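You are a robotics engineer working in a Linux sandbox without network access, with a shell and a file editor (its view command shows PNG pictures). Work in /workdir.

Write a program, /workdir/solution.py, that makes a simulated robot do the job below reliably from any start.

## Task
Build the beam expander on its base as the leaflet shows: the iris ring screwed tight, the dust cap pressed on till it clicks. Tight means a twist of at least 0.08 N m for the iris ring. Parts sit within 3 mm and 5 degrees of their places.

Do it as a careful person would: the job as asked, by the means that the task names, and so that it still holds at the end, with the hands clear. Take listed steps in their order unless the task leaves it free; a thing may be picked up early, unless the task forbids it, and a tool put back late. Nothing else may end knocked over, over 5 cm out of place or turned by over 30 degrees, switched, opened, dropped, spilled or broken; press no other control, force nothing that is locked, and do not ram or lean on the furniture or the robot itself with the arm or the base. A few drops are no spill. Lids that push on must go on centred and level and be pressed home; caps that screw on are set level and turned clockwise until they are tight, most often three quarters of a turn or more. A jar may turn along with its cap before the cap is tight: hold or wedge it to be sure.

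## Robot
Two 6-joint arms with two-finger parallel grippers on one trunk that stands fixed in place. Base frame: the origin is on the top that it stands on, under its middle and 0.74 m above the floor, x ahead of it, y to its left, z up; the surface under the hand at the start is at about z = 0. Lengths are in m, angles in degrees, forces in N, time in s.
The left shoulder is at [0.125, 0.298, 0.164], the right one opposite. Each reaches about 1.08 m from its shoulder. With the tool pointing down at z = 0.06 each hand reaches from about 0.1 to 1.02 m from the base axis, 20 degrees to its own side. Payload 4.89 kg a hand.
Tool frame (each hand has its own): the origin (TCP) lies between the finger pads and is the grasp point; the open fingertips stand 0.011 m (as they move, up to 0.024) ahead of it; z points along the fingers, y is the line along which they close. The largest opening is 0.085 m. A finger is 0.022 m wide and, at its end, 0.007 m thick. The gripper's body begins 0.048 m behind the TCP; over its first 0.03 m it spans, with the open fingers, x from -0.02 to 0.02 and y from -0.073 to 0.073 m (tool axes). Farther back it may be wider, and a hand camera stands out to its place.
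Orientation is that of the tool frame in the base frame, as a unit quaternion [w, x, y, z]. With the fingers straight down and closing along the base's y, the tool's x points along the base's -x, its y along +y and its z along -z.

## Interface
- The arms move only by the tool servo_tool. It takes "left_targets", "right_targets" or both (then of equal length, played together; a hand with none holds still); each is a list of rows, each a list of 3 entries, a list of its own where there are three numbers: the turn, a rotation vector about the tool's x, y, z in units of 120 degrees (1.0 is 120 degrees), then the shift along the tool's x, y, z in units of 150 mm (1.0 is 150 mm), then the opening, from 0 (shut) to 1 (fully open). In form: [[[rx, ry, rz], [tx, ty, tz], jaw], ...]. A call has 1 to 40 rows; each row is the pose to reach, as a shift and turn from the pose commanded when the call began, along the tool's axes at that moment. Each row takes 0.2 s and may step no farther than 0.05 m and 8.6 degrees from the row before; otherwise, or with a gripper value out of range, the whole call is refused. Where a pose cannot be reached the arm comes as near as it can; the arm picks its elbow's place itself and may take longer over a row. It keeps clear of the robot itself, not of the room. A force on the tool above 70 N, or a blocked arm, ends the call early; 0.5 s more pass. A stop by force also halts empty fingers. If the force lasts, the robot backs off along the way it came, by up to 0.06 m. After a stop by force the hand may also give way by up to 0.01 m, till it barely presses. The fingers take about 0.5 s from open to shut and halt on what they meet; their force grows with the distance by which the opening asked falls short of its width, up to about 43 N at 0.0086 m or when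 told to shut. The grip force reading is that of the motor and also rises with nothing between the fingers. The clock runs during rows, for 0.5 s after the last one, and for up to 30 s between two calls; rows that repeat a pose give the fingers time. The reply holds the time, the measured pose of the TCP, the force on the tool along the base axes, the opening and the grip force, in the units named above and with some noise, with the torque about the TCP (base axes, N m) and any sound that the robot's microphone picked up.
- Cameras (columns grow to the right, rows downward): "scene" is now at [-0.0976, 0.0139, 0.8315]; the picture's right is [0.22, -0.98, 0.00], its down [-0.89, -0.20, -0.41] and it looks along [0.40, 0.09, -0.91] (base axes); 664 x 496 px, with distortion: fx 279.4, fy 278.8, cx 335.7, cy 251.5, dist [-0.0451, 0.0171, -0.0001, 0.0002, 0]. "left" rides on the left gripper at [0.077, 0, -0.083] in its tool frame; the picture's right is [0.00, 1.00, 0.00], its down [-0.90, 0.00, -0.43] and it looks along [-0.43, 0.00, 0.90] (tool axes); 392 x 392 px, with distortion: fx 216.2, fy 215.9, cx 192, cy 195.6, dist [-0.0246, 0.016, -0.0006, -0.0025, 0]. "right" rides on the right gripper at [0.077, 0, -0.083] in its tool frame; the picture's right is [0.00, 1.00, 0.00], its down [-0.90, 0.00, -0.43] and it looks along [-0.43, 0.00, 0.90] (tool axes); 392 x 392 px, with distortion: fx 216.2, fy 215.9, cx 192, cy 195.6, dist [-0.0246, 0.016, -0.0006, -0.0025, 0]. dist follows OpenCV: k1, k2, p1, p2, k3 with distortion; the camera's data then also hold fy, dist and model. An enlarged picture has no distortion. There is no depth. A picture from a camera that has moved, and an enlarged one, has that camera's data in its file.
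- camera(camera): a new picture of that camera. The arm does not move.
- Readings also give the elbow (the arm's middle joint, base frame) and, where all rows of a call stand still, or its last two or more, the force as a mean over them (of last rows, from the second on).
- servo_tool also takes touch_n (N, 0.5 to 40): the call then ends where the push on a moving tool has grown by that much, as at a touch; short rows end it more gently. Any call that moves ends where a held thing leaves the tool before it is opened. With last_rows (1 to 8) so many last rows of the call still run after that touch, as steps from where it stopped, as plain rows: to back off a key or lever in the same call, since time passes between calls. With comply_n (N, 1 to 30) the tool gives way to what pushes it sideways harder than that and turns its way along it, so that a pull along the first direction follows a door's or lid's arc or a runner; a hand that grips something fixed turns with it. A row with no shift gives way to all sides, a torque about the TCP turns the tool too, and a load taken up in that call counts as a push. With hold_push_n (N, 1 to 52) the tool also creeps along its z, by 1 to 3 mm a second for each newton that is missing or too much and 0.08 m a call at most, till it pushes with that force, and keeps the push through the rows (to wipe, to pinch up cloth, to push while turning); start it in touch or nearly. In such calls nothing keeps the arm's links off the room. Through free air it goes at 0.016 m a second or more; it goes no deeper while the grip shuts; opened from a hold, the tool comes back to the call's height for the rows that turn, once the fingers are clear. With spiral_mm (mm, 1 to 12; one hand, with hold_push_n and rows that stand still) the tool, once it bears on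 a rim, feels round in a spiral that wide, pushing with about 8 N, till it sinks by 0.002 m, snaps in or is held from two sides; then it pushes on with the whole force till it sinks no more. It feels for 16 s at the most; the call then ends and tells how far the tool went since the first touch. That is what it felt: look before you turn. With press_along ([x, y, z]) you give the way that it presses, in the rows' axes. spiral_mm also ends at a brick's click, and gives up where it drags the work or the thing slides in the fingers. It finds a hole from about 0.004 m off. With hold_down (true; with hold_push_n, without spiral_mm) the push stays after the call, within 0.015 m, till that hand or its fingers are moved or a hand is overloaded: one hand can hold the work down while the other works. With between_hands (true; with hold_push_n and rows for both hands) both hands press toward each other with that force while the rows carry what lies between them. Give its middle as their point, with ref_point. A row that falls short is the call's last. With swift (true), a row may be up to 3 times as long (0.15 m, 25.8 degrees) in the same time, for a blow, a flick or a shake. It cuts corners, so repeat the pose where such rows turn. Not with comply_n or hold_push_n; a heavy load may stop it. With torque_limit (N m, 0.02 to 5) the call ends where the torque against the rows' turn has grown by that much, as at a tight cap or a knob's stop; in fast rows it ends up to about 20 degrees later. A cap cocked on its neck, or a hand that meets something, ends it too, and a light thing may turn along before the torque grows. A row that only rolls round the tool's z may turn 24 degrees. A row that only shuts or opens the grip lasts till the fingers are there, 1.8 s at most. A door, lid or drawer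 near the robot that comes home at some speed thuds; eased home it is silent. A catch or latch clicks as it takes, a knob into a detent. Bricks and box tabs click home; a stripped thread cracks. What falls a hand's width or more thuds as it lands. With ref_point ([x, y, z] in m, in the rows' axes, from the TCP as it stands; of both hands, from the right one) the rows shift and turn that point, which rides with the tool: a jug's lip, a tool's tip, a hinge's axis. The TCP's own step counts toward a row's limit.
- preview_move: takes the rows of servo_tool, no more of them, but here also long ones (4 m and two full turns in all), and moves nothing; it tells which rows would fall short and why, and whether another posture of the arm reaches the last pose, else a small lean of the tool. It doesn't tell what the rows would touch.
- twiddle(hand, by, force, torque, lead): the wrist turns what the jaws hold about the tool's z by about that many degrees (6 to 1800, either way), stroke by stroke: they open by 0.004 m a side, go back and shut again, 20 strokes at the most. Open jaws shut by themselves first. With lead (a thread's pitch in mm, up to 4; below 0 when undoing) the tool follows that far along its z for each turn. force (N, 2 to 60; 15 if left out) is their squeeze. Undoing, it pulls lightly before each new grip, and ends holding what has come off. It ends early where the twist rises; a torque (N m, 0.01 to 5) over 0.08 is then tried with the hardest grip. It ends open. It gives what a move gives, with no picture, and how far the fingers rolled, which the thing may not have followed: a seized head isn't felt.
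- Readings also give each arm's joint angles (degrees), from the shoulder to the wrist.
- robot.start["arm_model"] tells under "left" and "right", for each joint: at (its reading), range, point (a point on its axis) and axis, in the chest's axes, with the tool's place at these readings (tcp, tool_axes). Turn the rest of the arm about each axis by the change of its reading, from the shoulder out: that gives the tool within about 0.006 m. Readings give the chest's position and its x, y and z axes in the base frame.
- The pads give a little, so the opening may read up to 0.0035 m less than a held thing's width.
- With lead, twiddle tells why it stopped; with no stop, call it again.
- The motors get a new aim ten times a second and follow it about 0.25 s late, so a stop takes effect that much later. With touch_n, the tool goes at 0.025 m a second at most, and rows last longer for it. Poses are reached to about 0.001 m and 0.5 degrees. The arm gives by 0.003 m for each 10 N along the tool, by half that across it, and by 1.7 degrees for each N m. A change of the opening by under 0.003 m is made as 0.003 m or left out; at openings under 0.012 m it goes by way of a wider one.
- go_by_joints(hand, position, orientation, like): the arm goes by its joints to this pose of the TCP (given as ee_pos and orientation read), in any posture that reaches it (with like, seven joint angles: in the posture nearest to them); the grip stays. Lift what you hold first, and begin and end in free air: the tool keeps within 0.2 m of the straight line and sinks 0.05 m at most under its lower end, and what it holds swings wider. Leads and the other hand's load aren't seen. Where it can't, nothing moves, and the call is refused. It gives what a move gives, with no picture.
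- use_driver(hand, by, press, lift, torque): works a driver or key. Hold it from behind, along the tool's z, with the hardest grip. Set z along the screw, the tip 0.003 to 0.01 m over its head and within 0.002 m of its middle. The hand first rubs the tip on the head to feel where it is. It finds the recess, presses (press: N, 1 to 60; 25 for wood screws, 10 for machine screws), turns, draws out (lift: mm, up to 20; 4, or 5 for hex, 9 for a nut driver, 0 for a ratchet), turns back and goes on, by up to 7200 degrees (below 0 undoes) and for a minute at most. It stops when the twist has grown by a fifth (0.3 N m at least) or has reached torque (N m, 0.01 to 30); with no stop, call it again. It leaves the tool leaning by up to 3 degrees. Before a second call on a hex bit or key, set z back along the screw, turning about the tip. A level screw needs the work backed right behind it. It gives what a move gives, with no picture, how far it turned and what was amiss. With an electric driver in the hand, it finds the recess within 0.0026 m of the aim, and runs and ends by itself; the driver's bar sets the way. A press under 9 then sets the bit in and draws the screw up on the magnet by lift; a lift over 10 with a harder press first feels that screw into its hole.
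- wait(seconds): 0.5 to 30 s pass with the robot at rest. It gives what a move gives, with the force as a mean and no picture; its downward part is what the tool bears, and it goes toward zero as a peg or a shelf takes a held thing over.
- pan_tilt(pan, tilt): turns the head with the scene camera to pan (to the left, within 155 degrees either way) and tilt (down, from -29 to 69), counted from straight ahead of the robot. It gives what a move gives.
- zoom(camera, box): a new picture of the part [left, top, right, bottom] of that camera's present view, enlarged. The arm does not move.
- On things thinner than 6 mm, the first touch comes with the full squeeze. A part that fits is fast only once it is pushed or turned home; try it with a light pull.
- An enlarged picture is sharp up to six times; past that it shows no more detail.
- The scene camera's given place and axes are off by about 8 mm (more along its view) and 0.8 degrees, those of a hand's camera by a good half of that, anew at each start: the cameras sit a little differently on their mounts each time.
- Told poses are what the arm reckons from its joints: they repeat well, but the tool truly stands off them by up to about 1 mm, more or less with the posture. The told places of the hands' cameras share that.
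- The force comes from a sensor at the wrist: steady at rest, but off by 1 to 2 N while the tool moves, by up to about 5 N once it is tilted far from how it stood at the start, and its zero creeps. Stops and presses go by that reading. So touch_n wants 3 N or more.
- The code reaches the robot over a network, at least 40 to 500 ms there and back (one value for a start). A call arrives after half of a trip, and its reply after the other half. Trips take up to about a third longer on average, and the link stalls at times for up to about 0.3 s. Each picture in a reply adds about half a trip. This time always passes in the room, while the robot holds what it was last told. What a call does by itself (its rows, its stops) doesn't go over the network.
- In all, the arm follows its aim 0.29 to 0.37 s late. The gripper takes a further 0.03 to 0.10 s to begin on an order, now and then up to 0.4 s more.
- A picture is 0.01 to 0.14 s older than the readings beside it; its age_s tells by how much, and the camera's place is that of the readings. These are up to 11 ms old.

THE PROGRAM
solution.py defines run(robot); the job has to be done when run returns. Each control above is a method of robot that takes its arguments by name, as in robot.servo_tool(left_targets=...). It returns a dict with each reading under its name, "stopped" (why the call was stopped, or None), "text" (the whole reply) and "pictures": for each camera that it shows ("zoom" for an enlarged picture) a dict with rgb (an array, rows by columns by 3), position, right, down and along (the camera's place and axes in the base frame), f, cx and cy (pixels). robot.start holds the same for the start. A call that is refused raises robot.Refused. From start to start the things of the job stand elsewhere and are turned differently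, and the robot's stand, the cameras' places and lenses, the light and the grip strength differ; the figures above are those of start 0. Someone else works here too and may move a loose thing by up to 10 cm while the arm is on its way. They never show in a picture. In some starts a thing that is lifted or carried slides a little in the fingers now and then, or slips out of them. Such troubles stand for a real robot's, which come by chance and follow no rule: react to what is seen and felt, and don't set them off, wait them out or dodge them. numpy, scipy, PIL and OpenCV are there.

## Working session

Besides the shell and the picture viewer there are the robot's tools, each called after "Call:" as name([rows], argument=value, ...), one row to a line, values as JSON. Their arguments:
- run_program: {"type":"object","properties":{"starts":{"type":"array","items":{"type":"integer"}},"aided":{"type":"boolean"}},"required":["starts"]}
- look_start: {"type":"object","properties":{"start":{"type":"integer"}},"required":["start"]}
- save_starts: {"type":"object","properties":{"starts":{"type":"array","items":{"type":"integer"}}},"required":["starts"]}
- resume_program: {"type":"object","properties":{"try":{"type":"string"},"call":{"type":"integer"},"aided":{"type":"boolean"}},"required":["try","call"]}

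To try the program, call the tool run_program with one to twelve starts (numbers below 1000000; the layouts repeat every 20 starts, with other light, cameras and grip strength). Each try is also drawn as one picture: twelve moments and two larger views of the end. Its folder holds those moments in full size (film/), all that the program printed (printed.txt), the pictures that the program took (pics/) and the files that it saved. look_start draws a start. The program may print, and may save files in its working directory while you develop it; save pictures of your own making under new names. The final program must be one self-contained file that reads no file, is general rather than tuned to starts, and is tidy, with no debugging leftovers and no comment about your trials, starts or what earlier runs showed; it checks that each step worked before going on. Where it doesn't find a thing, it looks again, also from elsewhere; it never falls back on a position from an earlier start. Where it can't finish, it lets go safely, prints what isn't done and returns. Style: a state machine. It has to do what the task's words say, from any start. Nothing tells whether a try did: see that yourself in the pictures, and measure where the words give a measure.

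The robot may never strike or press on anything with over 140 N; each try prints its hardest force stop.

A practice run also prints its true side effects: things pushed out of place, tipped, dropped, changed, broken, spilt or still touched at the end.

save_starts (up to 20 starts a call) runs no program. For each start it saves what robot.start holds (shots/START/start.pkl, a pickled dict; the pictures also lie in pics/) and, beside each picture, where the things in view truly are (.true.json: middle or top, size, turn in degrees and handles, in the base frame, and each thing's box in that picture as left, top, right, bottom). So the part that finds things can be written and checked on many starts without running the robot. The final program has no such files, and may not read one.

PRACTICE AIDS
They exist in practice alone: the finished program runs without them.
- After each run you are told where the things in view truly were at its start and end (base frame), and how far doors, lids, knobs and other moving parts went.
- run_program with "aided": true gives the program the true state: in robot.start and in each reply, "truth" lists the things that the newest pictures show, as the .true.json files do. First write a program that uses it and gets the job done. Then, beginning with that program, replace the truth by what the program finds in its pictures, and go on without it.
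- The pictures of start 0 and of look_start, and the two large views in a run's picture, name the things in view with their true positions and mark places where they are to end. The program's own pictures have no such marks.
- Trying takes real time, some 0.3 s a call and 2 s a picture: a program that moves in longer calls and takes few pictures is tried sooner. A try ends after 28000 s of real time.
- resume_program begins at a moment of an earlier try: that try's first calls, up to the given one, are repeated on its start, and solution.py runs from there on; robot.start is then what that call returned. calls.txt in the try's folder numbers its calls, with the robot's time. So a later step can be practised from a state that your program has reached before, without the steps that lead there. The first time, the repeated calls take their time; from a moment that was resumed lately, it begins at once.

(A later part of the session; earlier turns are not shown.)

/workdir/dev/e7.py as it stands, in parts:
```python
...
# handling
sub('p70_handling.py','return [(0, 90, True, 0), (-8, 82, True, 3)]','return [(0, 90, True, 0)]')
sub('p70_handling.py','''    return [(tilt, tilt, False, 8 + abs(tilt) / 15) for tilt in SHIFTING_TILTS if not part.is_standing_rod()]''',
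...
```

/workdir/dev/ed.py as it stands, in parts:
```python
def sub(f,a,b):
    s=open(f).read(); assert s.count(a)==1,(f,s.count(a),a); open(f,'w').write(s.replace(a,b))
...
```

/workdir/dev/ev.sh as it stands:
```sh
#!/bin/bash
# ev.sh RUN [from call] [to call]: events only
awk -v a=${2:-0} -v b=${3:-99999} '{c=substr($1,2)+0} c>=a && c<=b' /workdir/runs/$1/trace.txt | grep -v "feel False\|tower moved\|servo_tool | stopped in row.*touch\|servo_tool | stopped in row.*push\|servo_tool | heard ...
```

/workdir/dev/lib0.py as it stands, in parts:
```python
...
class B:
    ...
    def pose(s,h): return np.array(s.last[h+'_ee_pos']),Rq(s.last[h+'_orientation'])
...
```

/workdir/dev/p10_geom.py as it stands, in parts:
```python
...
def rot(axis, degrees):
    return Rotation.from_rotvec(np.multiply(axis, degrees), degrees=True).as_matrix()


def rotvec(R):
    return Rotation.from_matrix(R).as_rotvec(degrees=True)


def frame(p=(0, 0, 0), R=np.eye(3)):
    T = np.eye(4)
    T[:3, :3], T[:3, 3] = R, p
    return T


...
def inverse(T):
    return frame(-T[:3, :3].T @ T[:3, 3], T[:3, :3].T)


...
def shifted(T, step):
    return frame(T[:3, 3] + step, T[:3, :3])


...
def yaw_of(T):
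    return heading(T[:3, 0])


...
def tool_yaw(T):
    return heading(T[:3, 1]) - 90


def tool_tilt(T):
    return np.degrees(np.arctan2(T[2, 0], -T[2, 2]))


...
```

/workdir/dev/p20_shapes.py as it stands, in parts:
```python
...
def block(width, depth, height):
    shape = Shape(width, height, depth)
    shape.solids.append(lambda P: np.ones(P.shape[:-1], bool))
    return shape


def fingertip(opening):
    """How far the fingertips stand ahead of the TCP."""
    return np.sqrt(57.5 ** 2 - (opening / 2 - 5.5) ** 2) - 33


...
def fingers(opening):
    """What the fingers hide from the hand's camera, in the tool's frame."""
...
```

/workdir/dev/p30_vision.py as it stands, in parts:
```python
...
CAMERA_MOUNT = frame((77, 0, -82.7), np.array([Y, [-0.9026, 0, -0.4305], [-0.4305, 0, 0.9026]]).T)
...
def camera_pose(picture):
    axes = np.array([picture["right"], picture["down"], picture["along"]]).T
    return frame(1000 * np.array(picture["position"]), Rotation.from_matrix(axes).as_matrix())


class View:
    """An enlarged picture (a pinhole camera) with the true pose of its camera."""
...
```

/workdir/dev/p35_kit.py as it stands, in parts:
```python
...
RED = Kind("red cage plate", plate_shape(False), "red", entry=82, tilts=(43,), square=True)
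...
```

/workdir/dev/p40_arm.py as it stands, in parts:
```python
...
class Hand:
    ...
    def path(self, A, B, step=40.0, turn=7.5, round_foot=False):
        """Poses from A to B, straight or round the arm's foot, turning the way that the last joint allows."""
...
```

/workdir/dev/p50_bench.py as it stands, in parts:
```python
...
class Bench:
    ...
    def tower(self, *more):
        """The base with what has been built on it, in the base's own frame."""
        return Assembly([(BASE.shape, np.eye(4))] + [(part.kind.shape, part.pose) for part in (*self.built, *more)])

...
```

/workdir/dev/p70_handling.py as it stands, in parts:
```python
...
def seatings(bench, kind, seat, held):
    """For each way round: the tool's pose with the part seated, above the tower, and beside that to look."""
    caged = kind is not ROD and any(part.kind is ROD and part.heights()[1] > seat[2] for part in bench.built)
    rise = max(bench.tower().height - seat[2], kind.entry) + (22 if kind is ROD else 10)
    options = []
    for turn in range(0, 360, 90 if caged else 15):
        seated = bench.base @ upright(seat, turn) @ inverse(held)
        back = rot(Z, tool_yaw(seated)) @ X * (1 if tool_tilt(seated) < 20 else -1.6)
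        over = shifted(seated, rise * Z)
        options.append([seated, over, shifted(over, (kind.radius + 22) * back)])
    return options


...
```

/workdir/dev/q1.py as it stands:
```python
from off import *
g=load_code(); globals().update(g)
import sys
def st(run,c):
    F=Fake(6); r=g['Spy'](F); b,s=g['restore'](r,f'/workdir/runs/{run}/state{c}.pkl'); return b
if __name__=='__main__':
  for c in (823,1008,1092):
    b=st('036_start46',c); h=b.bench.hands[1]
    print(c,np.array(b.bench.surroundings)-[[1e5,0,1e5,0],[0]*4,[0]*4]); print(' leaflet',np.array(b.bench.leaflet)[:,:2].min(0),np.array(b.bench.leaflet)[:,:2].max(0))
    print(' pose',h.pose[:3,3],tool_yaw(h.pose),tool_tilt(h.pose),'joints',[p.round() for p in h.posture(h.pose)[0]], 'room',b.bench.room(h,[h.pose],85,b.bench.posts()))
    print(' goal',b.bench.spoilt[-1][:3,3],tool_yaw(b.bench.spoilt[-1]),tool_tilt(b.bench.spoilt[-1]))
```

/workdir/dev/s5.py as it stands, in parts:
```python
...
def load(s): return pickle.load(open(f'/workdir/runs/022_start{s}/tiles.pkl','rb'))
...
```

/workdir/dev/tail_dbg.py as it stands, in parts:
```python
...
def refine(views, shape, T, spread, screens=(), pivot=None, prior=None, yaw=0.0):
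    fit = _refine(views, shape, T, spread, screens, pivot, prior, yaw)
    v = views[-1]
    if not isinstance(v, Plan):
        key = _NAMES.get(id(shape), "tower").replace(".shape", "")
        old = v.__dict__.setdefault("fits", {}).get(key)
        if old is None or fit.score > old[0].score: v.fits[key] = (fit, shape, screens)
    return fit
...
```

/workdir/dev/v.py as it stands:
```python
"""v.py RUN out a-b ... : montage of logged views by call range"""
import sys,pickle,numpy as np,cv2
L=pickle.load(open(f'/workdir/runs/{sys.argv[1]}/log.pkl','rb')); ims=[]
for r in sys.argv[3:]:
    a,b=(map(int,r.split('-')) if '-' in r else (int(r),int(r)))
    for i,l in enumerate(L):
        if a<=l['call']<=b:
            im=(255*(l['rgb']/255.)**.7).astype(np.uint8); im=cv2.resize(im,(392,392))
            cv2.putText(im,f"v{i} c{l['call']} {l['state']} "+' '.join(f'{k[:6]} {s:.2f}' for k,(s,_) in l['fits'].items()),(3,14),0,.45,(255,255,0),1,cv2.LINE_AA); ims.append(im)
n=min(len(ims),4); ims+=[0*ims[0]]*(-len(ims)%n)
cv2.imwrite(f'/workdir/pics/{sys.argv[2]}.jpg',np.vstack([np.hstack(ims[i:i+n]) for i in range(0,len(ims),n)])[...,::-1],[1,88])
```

View /workdir/pics/a63.jpg

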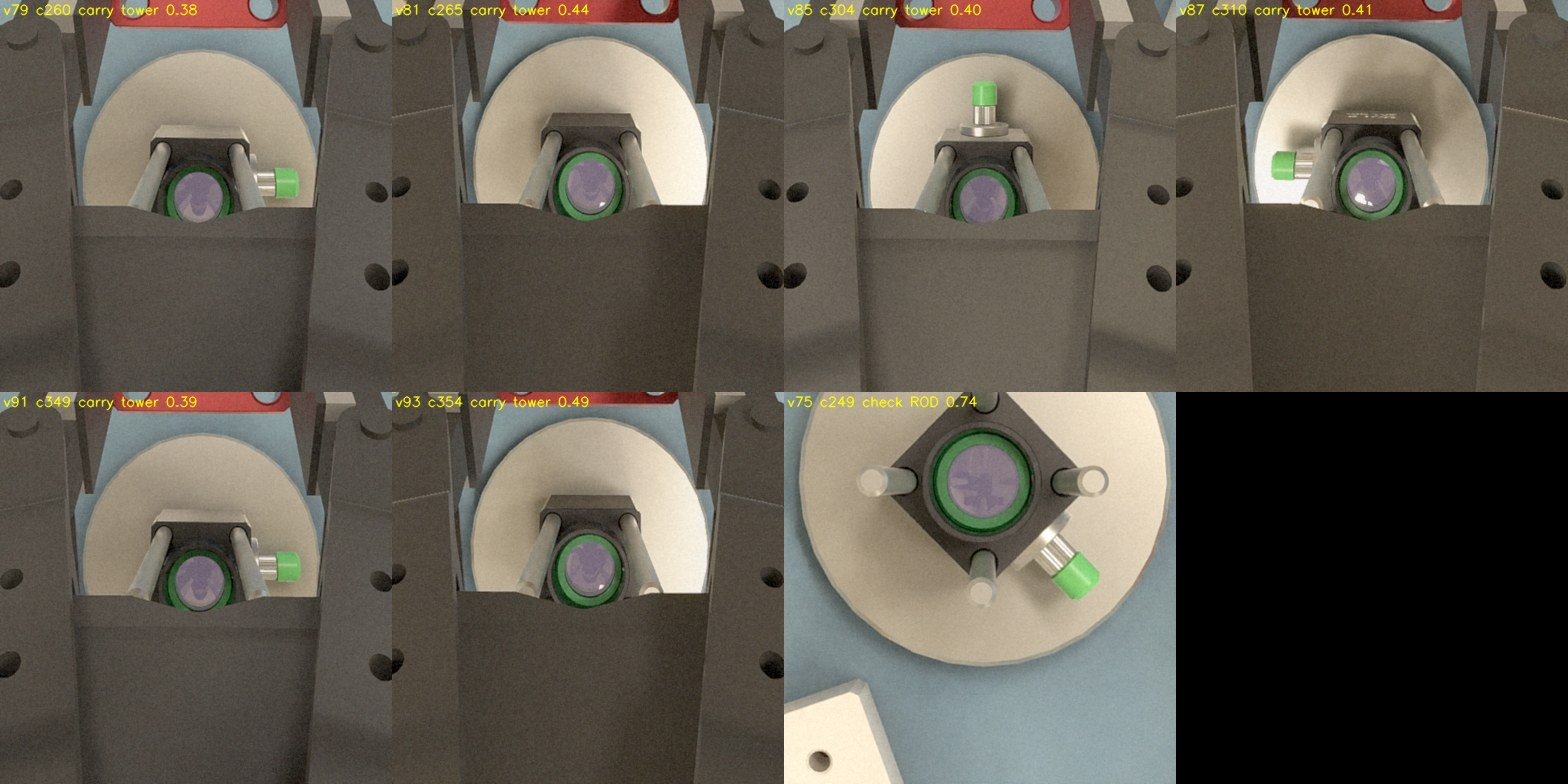

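```bash
cd /workdir/dev; cat p20_shapes.py p10_geom.py; cat off.py
```

```text
# ---------------------------------------------------------------- part shapes

class Shape:
    """A part as solids less bores, with its edges.  It stands on z = 0, centred on the z axis."""

    def __init__(self, width, height, depth=None):
        self.width, self.height, self.depth = width, height, depth or width
        self.solids, self.bores, self.walls = [], [], []
        self.points, self.tangents, self.hull = np.zeros((3, 0, 3))

    def _edge(self, points, tangents):
        self.points = np.vstack([self.points, points])
        self.tangents = np.vstack([self.tangents, np.broadcast_to(tangents, points.shape)])

    def _line(self, a, b):
        count = int(np.linalg.norm(b - a) / 1.5)
        self._edge(a + np.outer((np.arange(count) + 0.5) / count, b - a), unit(b - a))

    def turned(self, profile, at=(0, 0), bore=False, edges=None):
        """Add or bore out a body of revolution; profile lists (z, radius), edges those that show."""
        zs, rs = np.array(profile, float).T

        def inside(P):
            return np.hypot(P[..., 0] - at[0], P[..., 1] - at[1]) < np.interp(P[..., 2], zs, rs, 0, 0)

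        (self.bores if bore else self.solids).append(inside)
        for k, (z, r) in enumerate(profile):
            a = np.linspace(0, 2 * np.pi, int(np.clip(4 * r, 28, 80)), endpoint=False)
            radial = np.c_[np.cos(a), np.sin(a), 0 * a]
            self.hull = np.vstack([self.hull, radial * r + [*at, z]])
            if edges is None or k in edges:
                self._edge(radial * r + [*at, z], np.cross(Z, radial))
        if not bore:
            self.walls += [(np.array(at, float), r0, z0, z1)
                           for (z0, r0), (z1, r1) in zip(profile, profile[1:]) if r0 == r1]
        return self

    def boxed(self, half_x, half_y, corner, z0, z1):
        """Add a block with bevelled corners."""
        def inside(P):
            x, y = half_x - np.abs(P[..., 0]), half_y - np.abs(P[..., 1])
            return (np.minimum(x, y) > 0) & (x + y > corner) & (P[..., 2] > z0) & (P[..., 2] < z1)

        self.solids.append(inside)
        sides = [[[s * half_x, t * (half_y - corner), 0] for t in (-1, 1)] for s in (-1, 1)]
        sides += [[[t * (half_x - corner), s * half_y, 0] for t in (-1, 1)] for s in (-1, 1)]
        for ends in np.array(sides, float):
            self.hull = np.vstack([self.hull, ends + z0 * Z, ends + z1 * Z])
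            for z in (z0, z1):
                self._line(*(ends + z * Z))
            for end in ends:
                self._line(end + z0 * Z, end + z1 * Z)
        return self

    def inside(self, P):
        found = np.any([solid(P) for solid in self.solids], axis=0)
        if self.bores and found.any():
            found[found] = ~np.any([bore(P[found]) for bore in self.bores], axis=0)
        return found

    def hides(self, points, eye):
        """Which points, given like eye in this shape's frame, the shape hides from eye."""
        rays = unit(eye - points)
        low = np.array([-self.width / 2, -self.depth / 2, 0])
        with np.errstate(divide="ignore", invalid="ignore"):
            ends = np.array([low - points, self.height * Z - low - points]) / rays
        near, far = np.maximum(ends.min(0).max(1), 0.35), ends.max(0).min(1)
        hit = far > near
        steps = near[hit, None] + (far - near)[hit, None] * np.linspace(0, 1, 40) ** 1.5
        hit[hit] = self.inside(points[hit, None] + steps[..., None] * rays[hit, None]).any(1)
        return hit

    def outline(self, eye):
        """Points and tangents of the edges, and of the round walls' outlines, that eye sees."""
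        points, tangents = [self.points], [self.tangents]
        for at, r, z0, z1 in self.walls:
            away = np.linalg.norm(eye[:2] - at)
            if away > 1.2 * r:
                zs = np.linspace(z0, z1, int(np.clip((z1 - z0) / 1.5, 2, 40)) + 2)[1:-1]
                for side in (-1, 1):
                    a = np.radians(heading(eye[:2] - at)) + side * np.arccos(r / away)
                    points.append(np.outer(zs, Z) + [*(at + r * np.array([np.cos(a), np.sin(a)])), 0])
                    tangents.append(np.tile(Z, (len(zs), 1)))
        points, tangents = np.vstack(points), np.vstack(tangents)
        seen = ~self.hides(points, eye)
        return points[seen], tangents[seen]


class Assembly:
    """Several shapes, each at its pose, taken as one."""

    def __init__(self, members):
        self.members = members
        self.height = max(T[2, 3] + shape.height for shape, T in members)

    def hides(self, points, eye, but=None):
        hidden = np.zeros(len(points), bool)
        for k, (shape, T) in enumerate(self.members):
            if k != but:
                hidden[~hidden] = shape.hides(apply(inverse(T), points[~hidden]), apply(inverse(T), eye))
        return hidden

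    def outline(self, eye):
        pieces = []
        for k, (shape, T) in enumerate(self.members):
            points, tangents = shape.outline(apply(inverse(T), eye))
            points = apply(T, points)
            seen = ~self.hides(points, eye, but=k)
            pieces.append((points[seen], tangents[seen] @ T[:3, :3].T))
        return tuple(np.concatenate(column) for column in zip(*pieces))


def block(width, depth, height):
    shape = Shape(width, height, depth)
    shape.solids.append(lambda P: np.ones(P.shape[:-1], bool))
    return shape


def fingertip(opening):
    """How far the fingertips stand ahead of the TCP."""
    return np.sqrt(57.5 ** 2 - (opening / 2 - 5.5) ** 2) - 33


def corner_drop(tilt):
    """How far a tilted fingertip's corner lies under its middle."""
    return 11 * abs(np.sin(np.radians(tilt)))


def fingers(opening):
    """What the fingers hide from the hand's camera, in the tool's frame."""
    tip, members = fingertip(opening), []
    for side in (-1, 1):
        for width, inner, outer, start, end in ((23, -0.4, 7.5, 38, -0.5), (16, 7, 14, 38, 5), (32, 0, 40, 60, 37)):
            members.append((block(width, outer - inner, start - end),
                            frame((0, side * (opening + inner + outer) / 2, tip - start))))
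    return Assembly(members)


ROD_HOLES = [(15, 15), (-15, 15), (-15, -15), (15, -15)]
FIBRE_TIP = (37, 0, 33)
DISC_RADIUS, DISC_HEIGHT = 55.5, 12.0
BASE_POSTS = [(0, DISC_RADIUS, DISC_HEIGHT), (0, 28, 54), (24, 12, 45), (38, 7, 40)]     # x, radius, top
STAND_HOLES = [(-51, 0), (-17, 0), (17, 0), (51, 0)]


def stand_shape():
    shape = Shape(136, 26, 36).boxed(68, 18, 2, 0, 25.95)
    for at in STAND_HOLES:
        shape.turned([(4, 3.9), (26, 3.9)], at, bore=True, edges=[1])
    return shape


def base_shape():
    shape = Shape(110, 54).turned([(0, 55), (12, 55)], edges=[]).boxed(20.25, 20.25, 2, 12, 53.95)
    shape.walls = []
    for at in ROD_HOLES:
        shape.turned([(26, 3.13), (53.3, 3.13), (54, 3.85)], at, bore=True, edges=[1, 2])
    return shape.turned([(49, 12.85), (53.2, 12.85), (54, 13.65)], bore=True)


def plate_shape(end_plate):
    shape = Shape(40.6, 19.7 if end_plate else 12.7).boxed(20.22, 20.22, 1.25, 0, 12.65)
    for at in ROD_HOLES:
        shape.turned([(0, 4.3), (1.2, 3.13), (12, 3.13), (12.7, 3.85)], at, bore=True)
    if end_plate:
        shape.turned([(12.6, 12.87), (19.1, 12.87), (19.7, 12.27)], edges=[1, 2])
        return shape.turned([(0, 9.85), (19.7, 9.85)], bore=True)
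    return shape.turned([(0, 10), (7.6, 10), (7.6, 12.85), (12, 12.85), (12.7, 13.55)], bore=True, edges=[0, 1, 3, 4])


def cell_shape():
    shape = Shape(25.4, 14).turned([(0, 11.9), (0.8, 12.7), (13.2, 12.7), (14, 11.9)])
    return shape.turned([(0, 9.45), (3, 9.45)], bore=True, edges=[0]).turned([(11, 9.45), (14, 9.45)], bore=True, edges=[1])


def tube_shape(height):
    shape = Shape(30.5, height).turned([(0, 15), (0.25, 15.24), (height - 0.3, 15.24), (height, 14.94)], edges=[1, 2])
    return shape.turned([(0, 13.6), (0.6, 13), (height - 0.6, 13), (height, 13.6)], bore=True, edges=[1, 2, 3])


def iris_shape():
    shape = Shape(34, 21).turned([(0, 16.6), (14, 16.6)]).turned([(14, 13), (20, 13), (21, 12)])
    return shape.turned([(0, 13.5), (9, 13.5), (9, 10.3), (18.5, 10.3), (18.5, 3.7), (19.3, 3.7), (19.3, 10.4), (21, 10.4)],
                        bore=True, edges=[2, 3, 5, 7])


def cap_shape():
    shape = Shape(31.6, 13).turned([(0, 15.5), (0.3, 15.8), (12, 15.8), (13, 14.8)], edges=[1, 2, 3])
    return shape.turned([(0, 14), (1, 13.2), (11, 13.2)], bore=True)


def rod_shape():
    return Shape(6, 125).turned([(0, 2.1), (0.9, 3), (124.1, 3), (125, 2.1)], edges=[1, 2, 3])


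ROD_HEAD = Shape(6, 125).turned([(119, 3), (124.1, 3), (125, 2.1)], edges=[1, 2])


# ---------------------------------------------------------------- geometry

X, Y, Z = np.eye(3)


def rot(axis, degrees):
    return Rotation.from_rotvec(np.multiply(axis, degrees), degrees=True).as_matrix()


def rotvec(R):
    return Rotation.from_matrix(R).as_rotvec(degrees=True)


def frame(p=(0, 0, 0), R=np.eye(3)):
    T = np.eye(4)
    T[:3, :3], T[:3, 3] = R, p
    return T


def upright(p, yaw=0.0):
    return frame(p, rot(Z, yaw))


def inverse(T):
    return frame(-T[:3, :3].T @ T[:3, 3], T[:3, :3].T)


def apply(T, points):
    return np.asarray(points, float) @ T[:3, :3].T + T[:3, 3]


def shifted(T, step):
    return frame(T[:3, 3] + step, T[:3, :3])


def turned(T, R, pivot):
    """T turned by R about a point, both given in the base frame."""
    return frame(pivot - R @ pivot, R) @ T


def nudged(T, twist):
    """T moved along, then turned about its own axes."""
    return T @ frame(twist[:3], rot(twist[3:], 1))


def unit(v):
    return v / np.maximum(np.linalg.norm(v, axis=-1, keepdims=True), 1e-9)


def wrap(angle, period=360.0):
    return (angle + period / 2) % period - period / 2


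def heading(v):
    return np.degrees(np.arctan2(v[1], v[0]))


def yaw_of(T):
    return heading(T[:3, 0])


def lean_of(T):
    return np.degrees(np.arccos(np.clip(T[2, 2], -1, 1)))


def apart(A, B):
    """Level distance between two poses."""
    return np.linalg.norm(A[:2, 3] - B[:2, 3])


def turn_onto(a, b):
    """The smallest rotation that takes direction a to direction b."""
    return Rotation.align_vectors([b], [a])[0].as_matrix()


def pointing_down(p, yaw, tilt=0.0):
    """A tool pose.  At yaw 0 the camera looks along +x; tilt turns its view towards the nadir."""
    return frame(p, rot(Z, yaw) @ np.diag([-1.0, 1.0, -1.0]) @ rot(Y, tilt))


def tool_yaw(T):
    return heading(T[:3, 1]) - 90


def tool_tilt(T):
    return np.degrees(np.arctan2(T[2, 0], -T[2, 2]))


def is_level(T):
    """Whether the fingers point sideways, so that the gripper hides from its camera what is under it."""
    return tool_tilt(T) > 70


def facing(point, spot, yaw, tilt=0.0):
    """The tool pose that has the point at a spot of the tool's frame."""
    return pointing_down(point, yaw, tilt) @ frame(-np.array(spot, float))
import pickle, json, glob
def load_code(*extra):
    g = {}
    exec(''.join(open(f).read() for f in sorted(glob.glob('/workdir/dev/p[0-9]*.py')) + ['/workdir/dev/tail_dbg.py'] + list(extra)), g)
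    return g
class Fake:
    Refused = ValueError
    def __init__(s, k):
        s.start = pickle.load(open(f'/workdir/shots/{k}/start.pkl', 'rb'))
        s.start['truth'] = json.load(open(f'/workdir/shots/{k}/pics/000_scene.true.json'))['things']
```

```bash
cd /workdir/dev; cat > q9.py <<'E'
from q1 import *
L=pickle.load(open('/workdir/runs/046_start63/log.pkl','rb'))
for i,rows in ((79,(210,222)),(81,(206,218)),(93,(202,214))):
    l=L[i]; s=l['rgb'].shape[0]/392
    for r in rows:
        d=np.r_[(np.array([196*s,r*s])-l['centre'])/l['f'],1]
        d=(inverse(l['tool'])@l['camera'])[:3,:3]@d; c=(inverse(l['tool'])@l['camera'])[:3,3]
        print(i,r,'angle from z',np.degrees(np.arctan2(-d[0],d[2])).round(1),'z at x=20',(c+d*(20-c[0])/d[0]).round(1),'x at z=-48',(c+d*(-48-c[2])/d[2]).round(1))
E
python3 q9.py
```

```text
79 210 angle from z 56.6 z at x=20 [ 20.    0.1 -55.4] x at z=-48 [  8.7   0.1 -48. ]
79 222 angle from z 57.5 z at x=20 [ 20.    0.1 -56.7] x at z=-48 [  6.4   0.1 -48. ]
81 206 angle from z 56.5 z at x=20 [ 20.    0.2 -55.3] x at z=-48 [  9.    0.2 -48. ]
81 218 angle from z 57.4 z at x=20 [ 20.    0.3 -56.5] x at z=-48 [  6.7   0.2 -48. ]
93 202 angle from z 56.5 z at x=20 [ 20.    0.4 -55.3] x at z=-48 [  9.    0.4 -48. ]
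93 214 angle from z 57.4 z at x=20 [ 20.    0.4 -56.5] x at z=-48 [  6.8   0.4 -48. ]
```

```bash
cd /workdir/dev; cat p60_calib.py; cat > q9.py <<'E'
from q1 import *
import glob,os
for d in sorted(glob.glob('/workdir/runs/04[5-6]_start*')):
    L=pickle.load(open(d+'/log.pkl','rb'))
    out={}
    for l in L:
        out[l['side']]=(inverse(l['tool'])@l['camera'])
    print(os.path.basename(d),{k:(v[:3,3].round(1),rotvec(CAMERA_MOUNT[:3,:3].T@v[:3,:3]).round(1)) for k,v in out.items()})
for k in range(0,8):
    s=pickle.load(open(f'/workdir/shots/{k}/start.pkl','rb'))
    w,x,y,z=s['right_orientation']; T=frame(1000*np.array(s['right_ee_pos']),Rotation.from_quat([x,y,z,w]).as_matrix())
    print(k,(inverse(T)@camera_pose(s['pictures']['right']))[:3,3].round(1), s['pictures']['right']['f'])
E
python3 q9.py
```

```text
# ---------------------------------------------------------------- hand camera calibration

# Where the top of the base is put in the tool's frame, the tool's turn and its tilt.
CALIBRATION_VIEWS = [((40, 0, 130), 0, 0), ((0, 0, 60), 0, 0), ((70, 0, 70), 0, 0), ((30, 60, 90), 0, 0),
                     ((30, -60, 90), 0, 0), ((20, 0, 60), -80, 0), ((0, 0, 60), -40, 30), ((30, 0, 70), 0, -12),
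                     ((0, 0, 60), 40, 30), ((20, 0, 60), 80, 0), ((50, 0, 60), 160, 0), ((50, 0, 60), -160, 0)]


def adjust_mount(sightings, base):
    """The base's pose and the camera's mount that best explain edges seen from several tool poses."""
    def unpack(x):
        return upright(base[:3, 3] + x[:3], yaw_of(base) + x[3]), nudged(CAMERA_MOUNT, x[4:])

    def misfit(x):
        pose, mount = unpack(x)
        terms = [x[4:] / np.repeat([6, 1], 3), [pose[2, 3] / 0.5]]
        for edges, pixels, normals, weights in sightings:
            edges.view.camera = edges.view.tool @ mount
            off = ((edges.pixels(pose) - pixels) * normals).sum(1) / edges.view.scale(base[:3, 3]) / 0.15
            terms.append(np.sign(off) * np.sqrt(2 * (np.hypot(1, off) - 1) * weights * 3 / len(off)))
        return np.concatenate(terms)

    return unpack(least_squares(misfit, np.zeros(10)).x)


def calibrate(bench, hand):
    """Find how the hand's camera sits on its mount, and with that where the base stands."""
    shape, sightings = BASE.shape, []
    hand.asked_opening = FULL_OPENING

    def viewpoints(yaw):
        top = apply(bench.base, shape.height * Z)
        poses = [facing(top, spot, yaw + turn, tilt) for spot, turn, tilt in CALIBRATION_VIEWS]
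        return [T if hand.reaches(T) and bench.room(hand, [T], FULL_OPENING, bench.posts()) > 15 else None for T in poses]

    natural = heading(bench.base[:3, 3] - hand.foot)
    yaw = max(natural + np.array([0, -30, 30, -60, 60, -90, 90, -120, 120]),
              key=lambda yaw: sum(T is not None for T in viewpoints(yaw)[:10]))
    for index in range(len(CALIBRATION_VIEWS)):
        T = viewpoints(yaw)[index]
        if T is None or len(sightings) == 10:
            continue
        bench.travel(hand, T)
        view = hand.look(apply(bench.base, 48 * Z), 38 if sightings else 60)
        turns = (0,) if sightings else (-6, 0, 6)
        guesses = [bench.base @ upright((0, 0, 0), turn) for turn in turns]
        fit = locate(view, shape, guesses, 12 if sightings else 30, (6, 6, 8, 1, 1, 4), hand.screens())
        fit = refine([view], shape, fit.pose, (6, 6, 8, 1, 1, 4), hand.screens())
        if fit.score < GOOD_FIT:
            continue
        edges = visible_edges(view, shape, fit.pose, hand.screens())
        offsets, weights, normals = edges.find(fit.pose, 1.2)
        sightings.append((edges, edges.pixels(fit.pose) + offsets[:, None] * normals, normals, weights))
        bench.base, hand.mount = adjust_mount(sightings, upright(fit.pose[:3, 3] * [1, 1, 0], yaw_of(fit.pose)))
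    if len(sightings) < 6:
        raise Trouble(f"the {hand.side} camera saw the base too seldom")
    hand.calibrated = True
045_start56 {'left': (array([ 79.7,  -0.4, -82.6]), array([-0. ,  0.1,  0.2])), 'right': (array([ 74.9,  -1. , -83.1]), array([0.1, 0.4, 0.1]))}
045_start58 {'left': (array([ 83.2,  -0.3, -92. ]), array([0.1, 0.1, 0.3])), 'right': (array([ 79.1,   0.5, -80.4]), array([ 0.4,  0.3, -0.5]))}
045_start59 {'left': (array([ 80.1,   0.2, -82.5]), array([-0.1, -0. ,  0.3])), 'right': (array([ 73.2,   2.4, -85.2]), array([ 0.1,  0.2, -0.2]))}
045_start60 {'left': (array([ 78.2,  -5.4, -81.3]), array([ 0.1, -0. ,  0.4])), 'right': (array([ 75. ,  -0. , -85.7]), array([-0.3,  0.2, -0.5]))}
045_start61 {'left': (array([ 76.9,  -4.1, -88.9]), array([ 0.2, -0.2,  0.3])), 'right': (array([ 72.3,   0.7, -83.1]), array([-0.1, -0.3, -0. ]))}
045_start62 {'left': (array([ 73.1,   1.3, -88.5]), array([0.3, 0.2, 0.2])), 'right': (array([ 73.4,   4.1, -73.9]), array([0.2, 0.5, 0. ]))}
046_start63 {'left': (array([ 73.2,   2.3, -79.2]), array([ 0.3,  0.2, -0. ])), 'right': (array([ 75.7,   0.4, -92.1]), array([-0.3, -0. , -0.4]))}
046_start64 {'left': (array([ 73.1,   1.4, -80.3]), array([-0.2, -0.2,  0.2])), 'right': (array([ 77. ,  -0.3, -82.7]), array([0.1, 0.1, 0.2]))}
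046_start65 {'left': (array([ 71.6,  -4.7, -81.7]), array([0.1, 0.1, 0.2])), 'right': (array([ 75. ,   4. , -83.7]), array([ 0.2, -0.4,  0.3]))}
046_start66 {'left': (array([ 77.8,  -3.8, -84.6]), array([-0. ,  0.3, -0.1])), 'right': (array([ 82. ,  -1.6, -92. ]), array([-0.2,  0.4,  0.3]))}
046_start67 {'left': (array([ 78.8,   3.4, -85.6]), array([-0.1, -0.3, -0. ])), 'right': (array([ 76.7,   2.7, -84.8]), array([-0.1,  0.2,  0.6]))}
046_start68 {'left': (array([ 79.1,   4.4, -85.9]), array([ 0.3, -0.1, -0. ])), 'right': (array([ 74.6,  -5.8, -81.1]), array([-0.4,  0.2, -0.2]))}
0 [ 78.    0.2 -82.5] 216.2
1 [ 77.3  -0.9 -82.8] 216.2
2 [ 77.2  -0.6 -82.5] 216.2
3 [ 76.2  -1.  -82.7] 216.2
4 [ 76.1  -0.8 -82.3] 216.2
5 [ 77.4   1.1 -82.7] 216.2
6 [ 76.   -0.1 -82.6] 216.2
7 [ 75.6  -0.4 -82.9] 216.2
```

```bash
cd /workdir/dev; cat ed.py; python3 - <<'E'
from ed import *
sub('p20_shapes.py','''    """What the fingers hide from the hand's camera, in the tool's frame."""
    tip, members = fingertip(opening), []''','''    """What the fingers and the palm hide from the hand's camera, in the tool's frame."""
    tip, members = fingertip(opening), [(block(40, 80, 20), frame(-74.5 * Z))]''')
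sub('p70_handling.py','''        back = rot(Z, tool_yaw(seated)) @ X * (1 if tool_tilt(seated) < 20 else -1.6)
        over = shifted(seated, rise * Z)
        options.append([seated, over, shifted(over, (kind.radius + 22) * back)])''','''        aside = kind.radius + 22 if tool_tilt(seated) < 20 else -40 - kind.radius / 3
        over = shifted(seated, rise * Z)
        options.append([seated, over, shifted(over, rot(Z, tool_yaw(seated)) @ (aside * X))])''')
E
cat > q9.py <<'E'
from q1 import *
run='046_start63'
L=pickle.load(open(f'/workdir/runs/{run}/log.pkl','rb'))
b=st(run,257).bench
for i in (79,81,85,87,91,93):
    l=L[i]; v=View(dict(rgb=l['rgb'],f=l['f'],cx=l['centre'][0],cy=l['centre'][1]),l['camera'],l['tool'])
    load=L[i-1]['fits']['RED'][1]
    screens=[(fingers(l['opening']),l['tool']),(RED.shape,load)]
    f=refine([v],b.tower(),b.base,(3,3,.3,0,0,2),screens,151)
    print(i,round(f.score,2),f.pose[:3,3]-b.base[:3,3],yaw_of(f.pose)-yaw_of(b.base))
E
python3 q9.py
```

```text
def sub(f,a,b):
    s=open(f).read(); assert s.count(a)==1,(f,s.count(a),a); open(f,'w').write(s.replace(a,b))
def between(f,a,b,new):
    s=open(f).read(); assert s.count(a)==1,(f,s.count(a),a); i=s.index(a); j=s.index(b,i+1) if b else len(s); open(f,'w').write(s[:i]+new+s[j:])
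79 0.67 [ 0.3  -0.05  0.06] -0.29522862777905345
81 0.75 [ 0.17 -0.09 -0.05] -0.2914063644787177
85 0.73 [0.69 0.15 0.06] 0.03390595504296812
87 0.65 [ 0.13 -0.18 -0.08] -0.042672199380703546
91 0.67 [0.41 0.19 0.03] -0.47227725252434993
93 0.77 [ 0.01 -0.01 -0.02] -0.40270972481307865
```

```bash
cd /workdir/dev; awk '{c=substr($1,2)+0} c>=150 && c<=275' ../runs/046_start66/trace.txt | cut -c1-210 | grep -v "servo_tool | stopped"
```

```text
[158 t329]     loose [('cage', 298, 150, 66, 0), ('cage', 289, 183, 66, 0), ('iris', 332, -293, 11, 0), ('blue', 177, -31, 6, 0), ('red', 162, -103, 6, 0), ('gold', 282, -371, 7, 0), ('dust', 240, -140, 7, 0), 
[158 t329] PLAN 3 cage rod right
[158 t329]     move left [297.93 150.46  66.5 ] pitch 0 yaw -59 tilt 0 0 seat cpu 2.9
[158 t329] PICK 3 cage rod right
[164 t361]     feel False to goal [ 0.37 -1.06  0.84] F [ 0.7 -0.1  0.3]
[168 t366] CARRY 3 cage rod left
[170 t374]     load moved [ -0.02   0.11 -21.77] [0. 0. 0.] mid in tool [ 1.77 -0.01 81.48]
[171 t374]     tower moved [-0.13 -0.63  0.03] -0.43
[176 t378]     foot moved [0. 0. 0.]
[178 t381]     feel False to goal [-0.06  0.25  0.43] F [ 0.2 -0.9 -0.1]
[178 t381] INSERT 3 cage rod left
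[180 t393]     feel False to goal [ 0.14 -0.15  0.13] F [ 0.2 -0.9 -0.4]
[182 t396]     load moved [ 0.   -0.    0.03] [-0.  0. -0.] mid in tool [ 1.77 -0.01 81.45]
[183 t396]     tower moved [-0.09  0.24  0.22] -0.08
[184 t402]     feel False to goal [ 0.34 -0.06  0.34] F [ 0.3 -0.6  0.6]
[186 t404]     load moved [ 0.01  0.   -0.04] [-0. -0. -0.] mid in tool [ 1.77 -0.01 81.49]
[187 t404]     tower moved [ 0.04 -0.11  0.28] -0.14
[188 t410]     feel False to goal [ 0.14 -0.17  0.42] F [ 0.7 -0.5  0.1]
[190 t413]     load moved [ 0.   -0.    0.02] [ 0.  0. -0.] mid in tool [ 1.76 -0.01 81.47]
[191 t413]     tower moved [-0.07 -0.09  0.22] 0.02
[192 t419]     feel False to goal [ 0.26 -0.37  0.12] F [ 0.6 -0.3  0.5]
[194 t422]     load moved [ 0.    0.   -0.03] [-0.  0.  0.] mid in tool [ 1.76 -0.01 81.5 ]
[195 t422]     tower moved [ 0.29  0.23 -0.03] -0.01
[196 t428]     feel False to goal [0.18 0.19 0.02] F [ 0.7 -0.5 -0.2]
[198 t430]     load moved [ 0.   -0.01  0.01] [0. 0. 0.] mid in tool [ 1.76 -0.01 81.48]
[199 t430]     tower moved [-0.06 -0.19 -0.03] 0.1
[200 t437]     feel False to goal [ 0.04 -0.13  0.17] F [ 0.  -1.2  0.2]
[202 t439]     load moved [ 0.01 -0.35  5.78] [-0. -0. -0.] mid in tool [ 1.72 -0.33 75.7 ]
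[203 t439]     tower moved [ 0.04  0.08 -0.03] 0.11
[204 t446]     feel False to goal [-0.17 -0.11  0.08] F [ 0.7 -0.1  0. ]
[206 t448]     load moved [ 0.01  0.31 -5.83] [-0. -0.  0.] mid in tool [ 1.74 -0.02 81.53]
[207 t448]     tower moved [-0.05  0.15  0.14] -0.13
[208 t454]     feel False to goal [-0.03  0.09 -0.19] F [ 0.3 -1.   0.2]
[210 t457]     load moved [ 0.02  0.   -0.07] [-0. -0.  0.] mid in tool [ 1.73 -0.02 81.59]
[211 t457]     tower moved [ 0.01  0.07 -0.03] 0.1
[211 t457]   TROUBLE Trouble('the cage rod does not go in') at [372.5 -68.6 202.4]
[211 t457] RECOVER 3 cage rod left
[213 t461] CARRY 3 cage rod left
[215 t467]     load moved [ 0.   -0.04 -0.81] [ 0. -0. -0.] mid in tool [ 1.73 -0.05 82.4 ]
[216 t467]     tower moved [ 0.58 -0.21 -0.2 ] 0.02
[221 t471]     foot moved [0. 0. 0.]
[223 t475]     feel False to goal [ 0.35 -0.14 -0.63] F [ 0.7 -1.1 -0.2]
[223 t475] INSERT 3 cage rod left
[224 t482]     feel True to goal [ 0.65 -0.24 39.77] F [ 0.4 -0.2  0.6]
[225 t482]     load moved [0.   0.   0.01] [ 0.  0. -0.] mid in tool [ 1.73 -0.05 82.39]
[227 t483]     load moved [-0.   -0.04 -0.01] [-0. -0. -0.] mid in tool [ 1.73 -0.09 82.4 ]
[228 t483]     tower moved [-0.42  0.4  -0.18] 0.03
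[229 t485]     feel True to goal [ 0.26 -0.48 39.76] F [ 0.4 -0.4  1.1]
[230 t485]     load moved [0.   0.05 0.03] [-0.  0.  0.] mid in tool [ 1.72 -0.04 82.37]
[232 t487]     load moved [ 0.   -0.02 -0.02] [ 0. -0. -0.] mid in tool [ 1.72 -0.06 82.38]
[233 t487]     tower moved [ 0.24 -0.13 -0.18] -0.02
[234 t488]     feel True to goal [-0.81  0.06 39.55] F [ 0.7 -1.   0.7]
[235 t488]     load moved [-0.   -0.06 -0.  ] [-0.  0. -0.] mid in tool [ 1.72 -0.12 82.39]
[237 t490]     load moved [-0.    0.03 -0.03] [ 0. -0. -0.] mid in tool [ 1.73 -0.1  82.42]
[238 t490]     tower moved [-0.03 -0.16 -0.07] -0.03
[239 t492]     feel True to goal [ 1.2   0.34 39.59] F [ 1.2 -0.9  1.2]
[240 t492]     load moved [-0.    0.    0.04] [-0.  0. -0.] mid in tool [ 1.73 -0.09 82.38]
[242 t493]     load moved [-0.    0.02  0.01] [-0. -0. -0.] mid in tool [ 1.73 -0.08 82.38]
[243 t493]     tower moved [-0.07 -0.07 -0.22] 0.02
[244 t495]     feel True to goal [-0.56  0.06 39.44] F [ 1.  -1.5  0.5]
[245 t495]     load moved [-0. -0. -0.] [ 0. -0. -0.] mid in tool [ 1.73 -0.08 82.38]
[247 t497]     load moved [-0.   -0.02  0.  ] [-0. -0. -0.] mid in tool [ 1.73 -0.1  82.38]
[248 t497]     tower moved [-0.05  0.11 -0.19] -0.01
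[249 t499]     feel True to goal [ 1.16  0.71 39.13] F [ 0.7 -0.8  0.8]
[250 t499]     load moved [-0.    0.    0.03] [ 0. -0. -0.] mid in tool [ 1.73 -0.1  82.35]
[252 t500]     load moved [-0.   -0.01 -0.01] [ 0. -0.  0.] mid in tool [ 1.74 -0.11 82.36]
[253 t500]     tower moved [-0.07  0.05  0.05] 0.06
[254 t502]     feel True to goal [-0.72 -0.73 39.1 ] F [ 1.8 -1.2  1.1]
[255 t502]     load moved [-0.   -0.01  0.  ] [ 0. -0. -0.] mid in tool [ 1.74 -0.12 82.36]
[257 t504]     load moved [-0.    0.03  0.01] [-0.  0.  0.] mid in tool [ 1.74 -0.09 82.35]
[258 t504]     tower moved [ 0.24 -0.04  0.02] -0.1
[259 t506]     feel True to goal [-0.05  0.61 38.79] F [ 0.5 -0.2 -0.3]
[260 t506]     load moved [-0.   -0.03  0.  ] [ 0.  0. -0.] mid in tool [ 1.74 -0.12 82.34]
[262 t507]     load moved [0.   0.01 0.01] [ 0. -0.  0.] mid in tool [ 1.74 -0.11 82.34]
[263 t507]     tower moved [0.04 0.02 0.24] 0.08
[263 t507]   TROUBLE Trouble('the cage rod does not go in') at [377.8 -71.5 208.7]
[263 t507] RECOVER 3 cage rod left
[265 t512] PUT_BACK 3 cage rod left
[267 t516]   TROUBLE OutOfReach('the left arm fell short of its goal') at [300.8 149.4 166.9]
[267 t516] RECOVER 3 cage rod left
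[269 t521] CARRY 3 cage rod left
[271 t528]     load moved [0.   0.01 0.15] [-0. -0. -0.] mid in tool [ 1.74 -0.11 82.19]
[272 t528]     tower moved [-0.15  0.22  0.07] -0.01
```

```bash
cd /workdir/dev; python3 v.py 046_start66 a66 165 170-176 215-219 271; bash ev.sh 046_start66 270 460 | head -50
```

```text
[277] foot moved [0. 0. 0.]
[287] TROUBLE Unseen('the cage rod is not seen in the fingers') at [376.2 -67.2 195.3]
[289] PUT_BACK 3 cage rod left
[291] TROUBLE OutOfReach('the left arm fell short of its goal') at [301.2 149.6 167.3]
[301] foot moved [0. 0. 0.]
[305] TROUBLE Unseen('the cage rod is not seen in the fingers') at [376.8 -71. 204.1]
[307] PUT_BACK 3 cage rod left
[309] TROUBLE OutOfReach('the left arm fell short of its goal') at [300.3 150.4 166.3]
[319] foot moved [0. 0. 0.]
[356] TROUBLE Trouble('the cage rod does not go in') at [374.8 -73. 200.7]
[358] PUT_BACK 3 cage rod left
[379] loose.. missing [] strays []
[379] move left [288.32 183.11 66.5 ] pitch 0 yaw -29 tilt 15 15 seat cpu 2.4
[397] foot moved [-0.1 0.01 -0.03]
[405] seated 0.83 {'ROD': 0.83}
[405] move right [201.43 56.23 3. ] pitch 90 yaw -20 tilt 0 90 seat cpu 1.3
[428] INSPECT 4 cage rod right
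[430] seated 0.79 {'ROD': 0.83}
[432] seated 0.78 {'ROD': 0.79}
[434] seated 0.77 {'ROD': 0.77}
[434] move right [370.37 120.78 3. ] pitch 90 yaw 83 tilt 0 90 seat cpu 0.6
[453] INSPECT 5 cage rod right
[455] seated 0.81 {'ROD': 0.82}
[457] seated 0.83 {'ROD': 0.84}
[459] seated 0.83 {'ROD': 0.85}
[459] move right [ 161.57 -103.31 6.35] pitch 0 yaw -34 tilt 43 43 seat cpu 0.2
```

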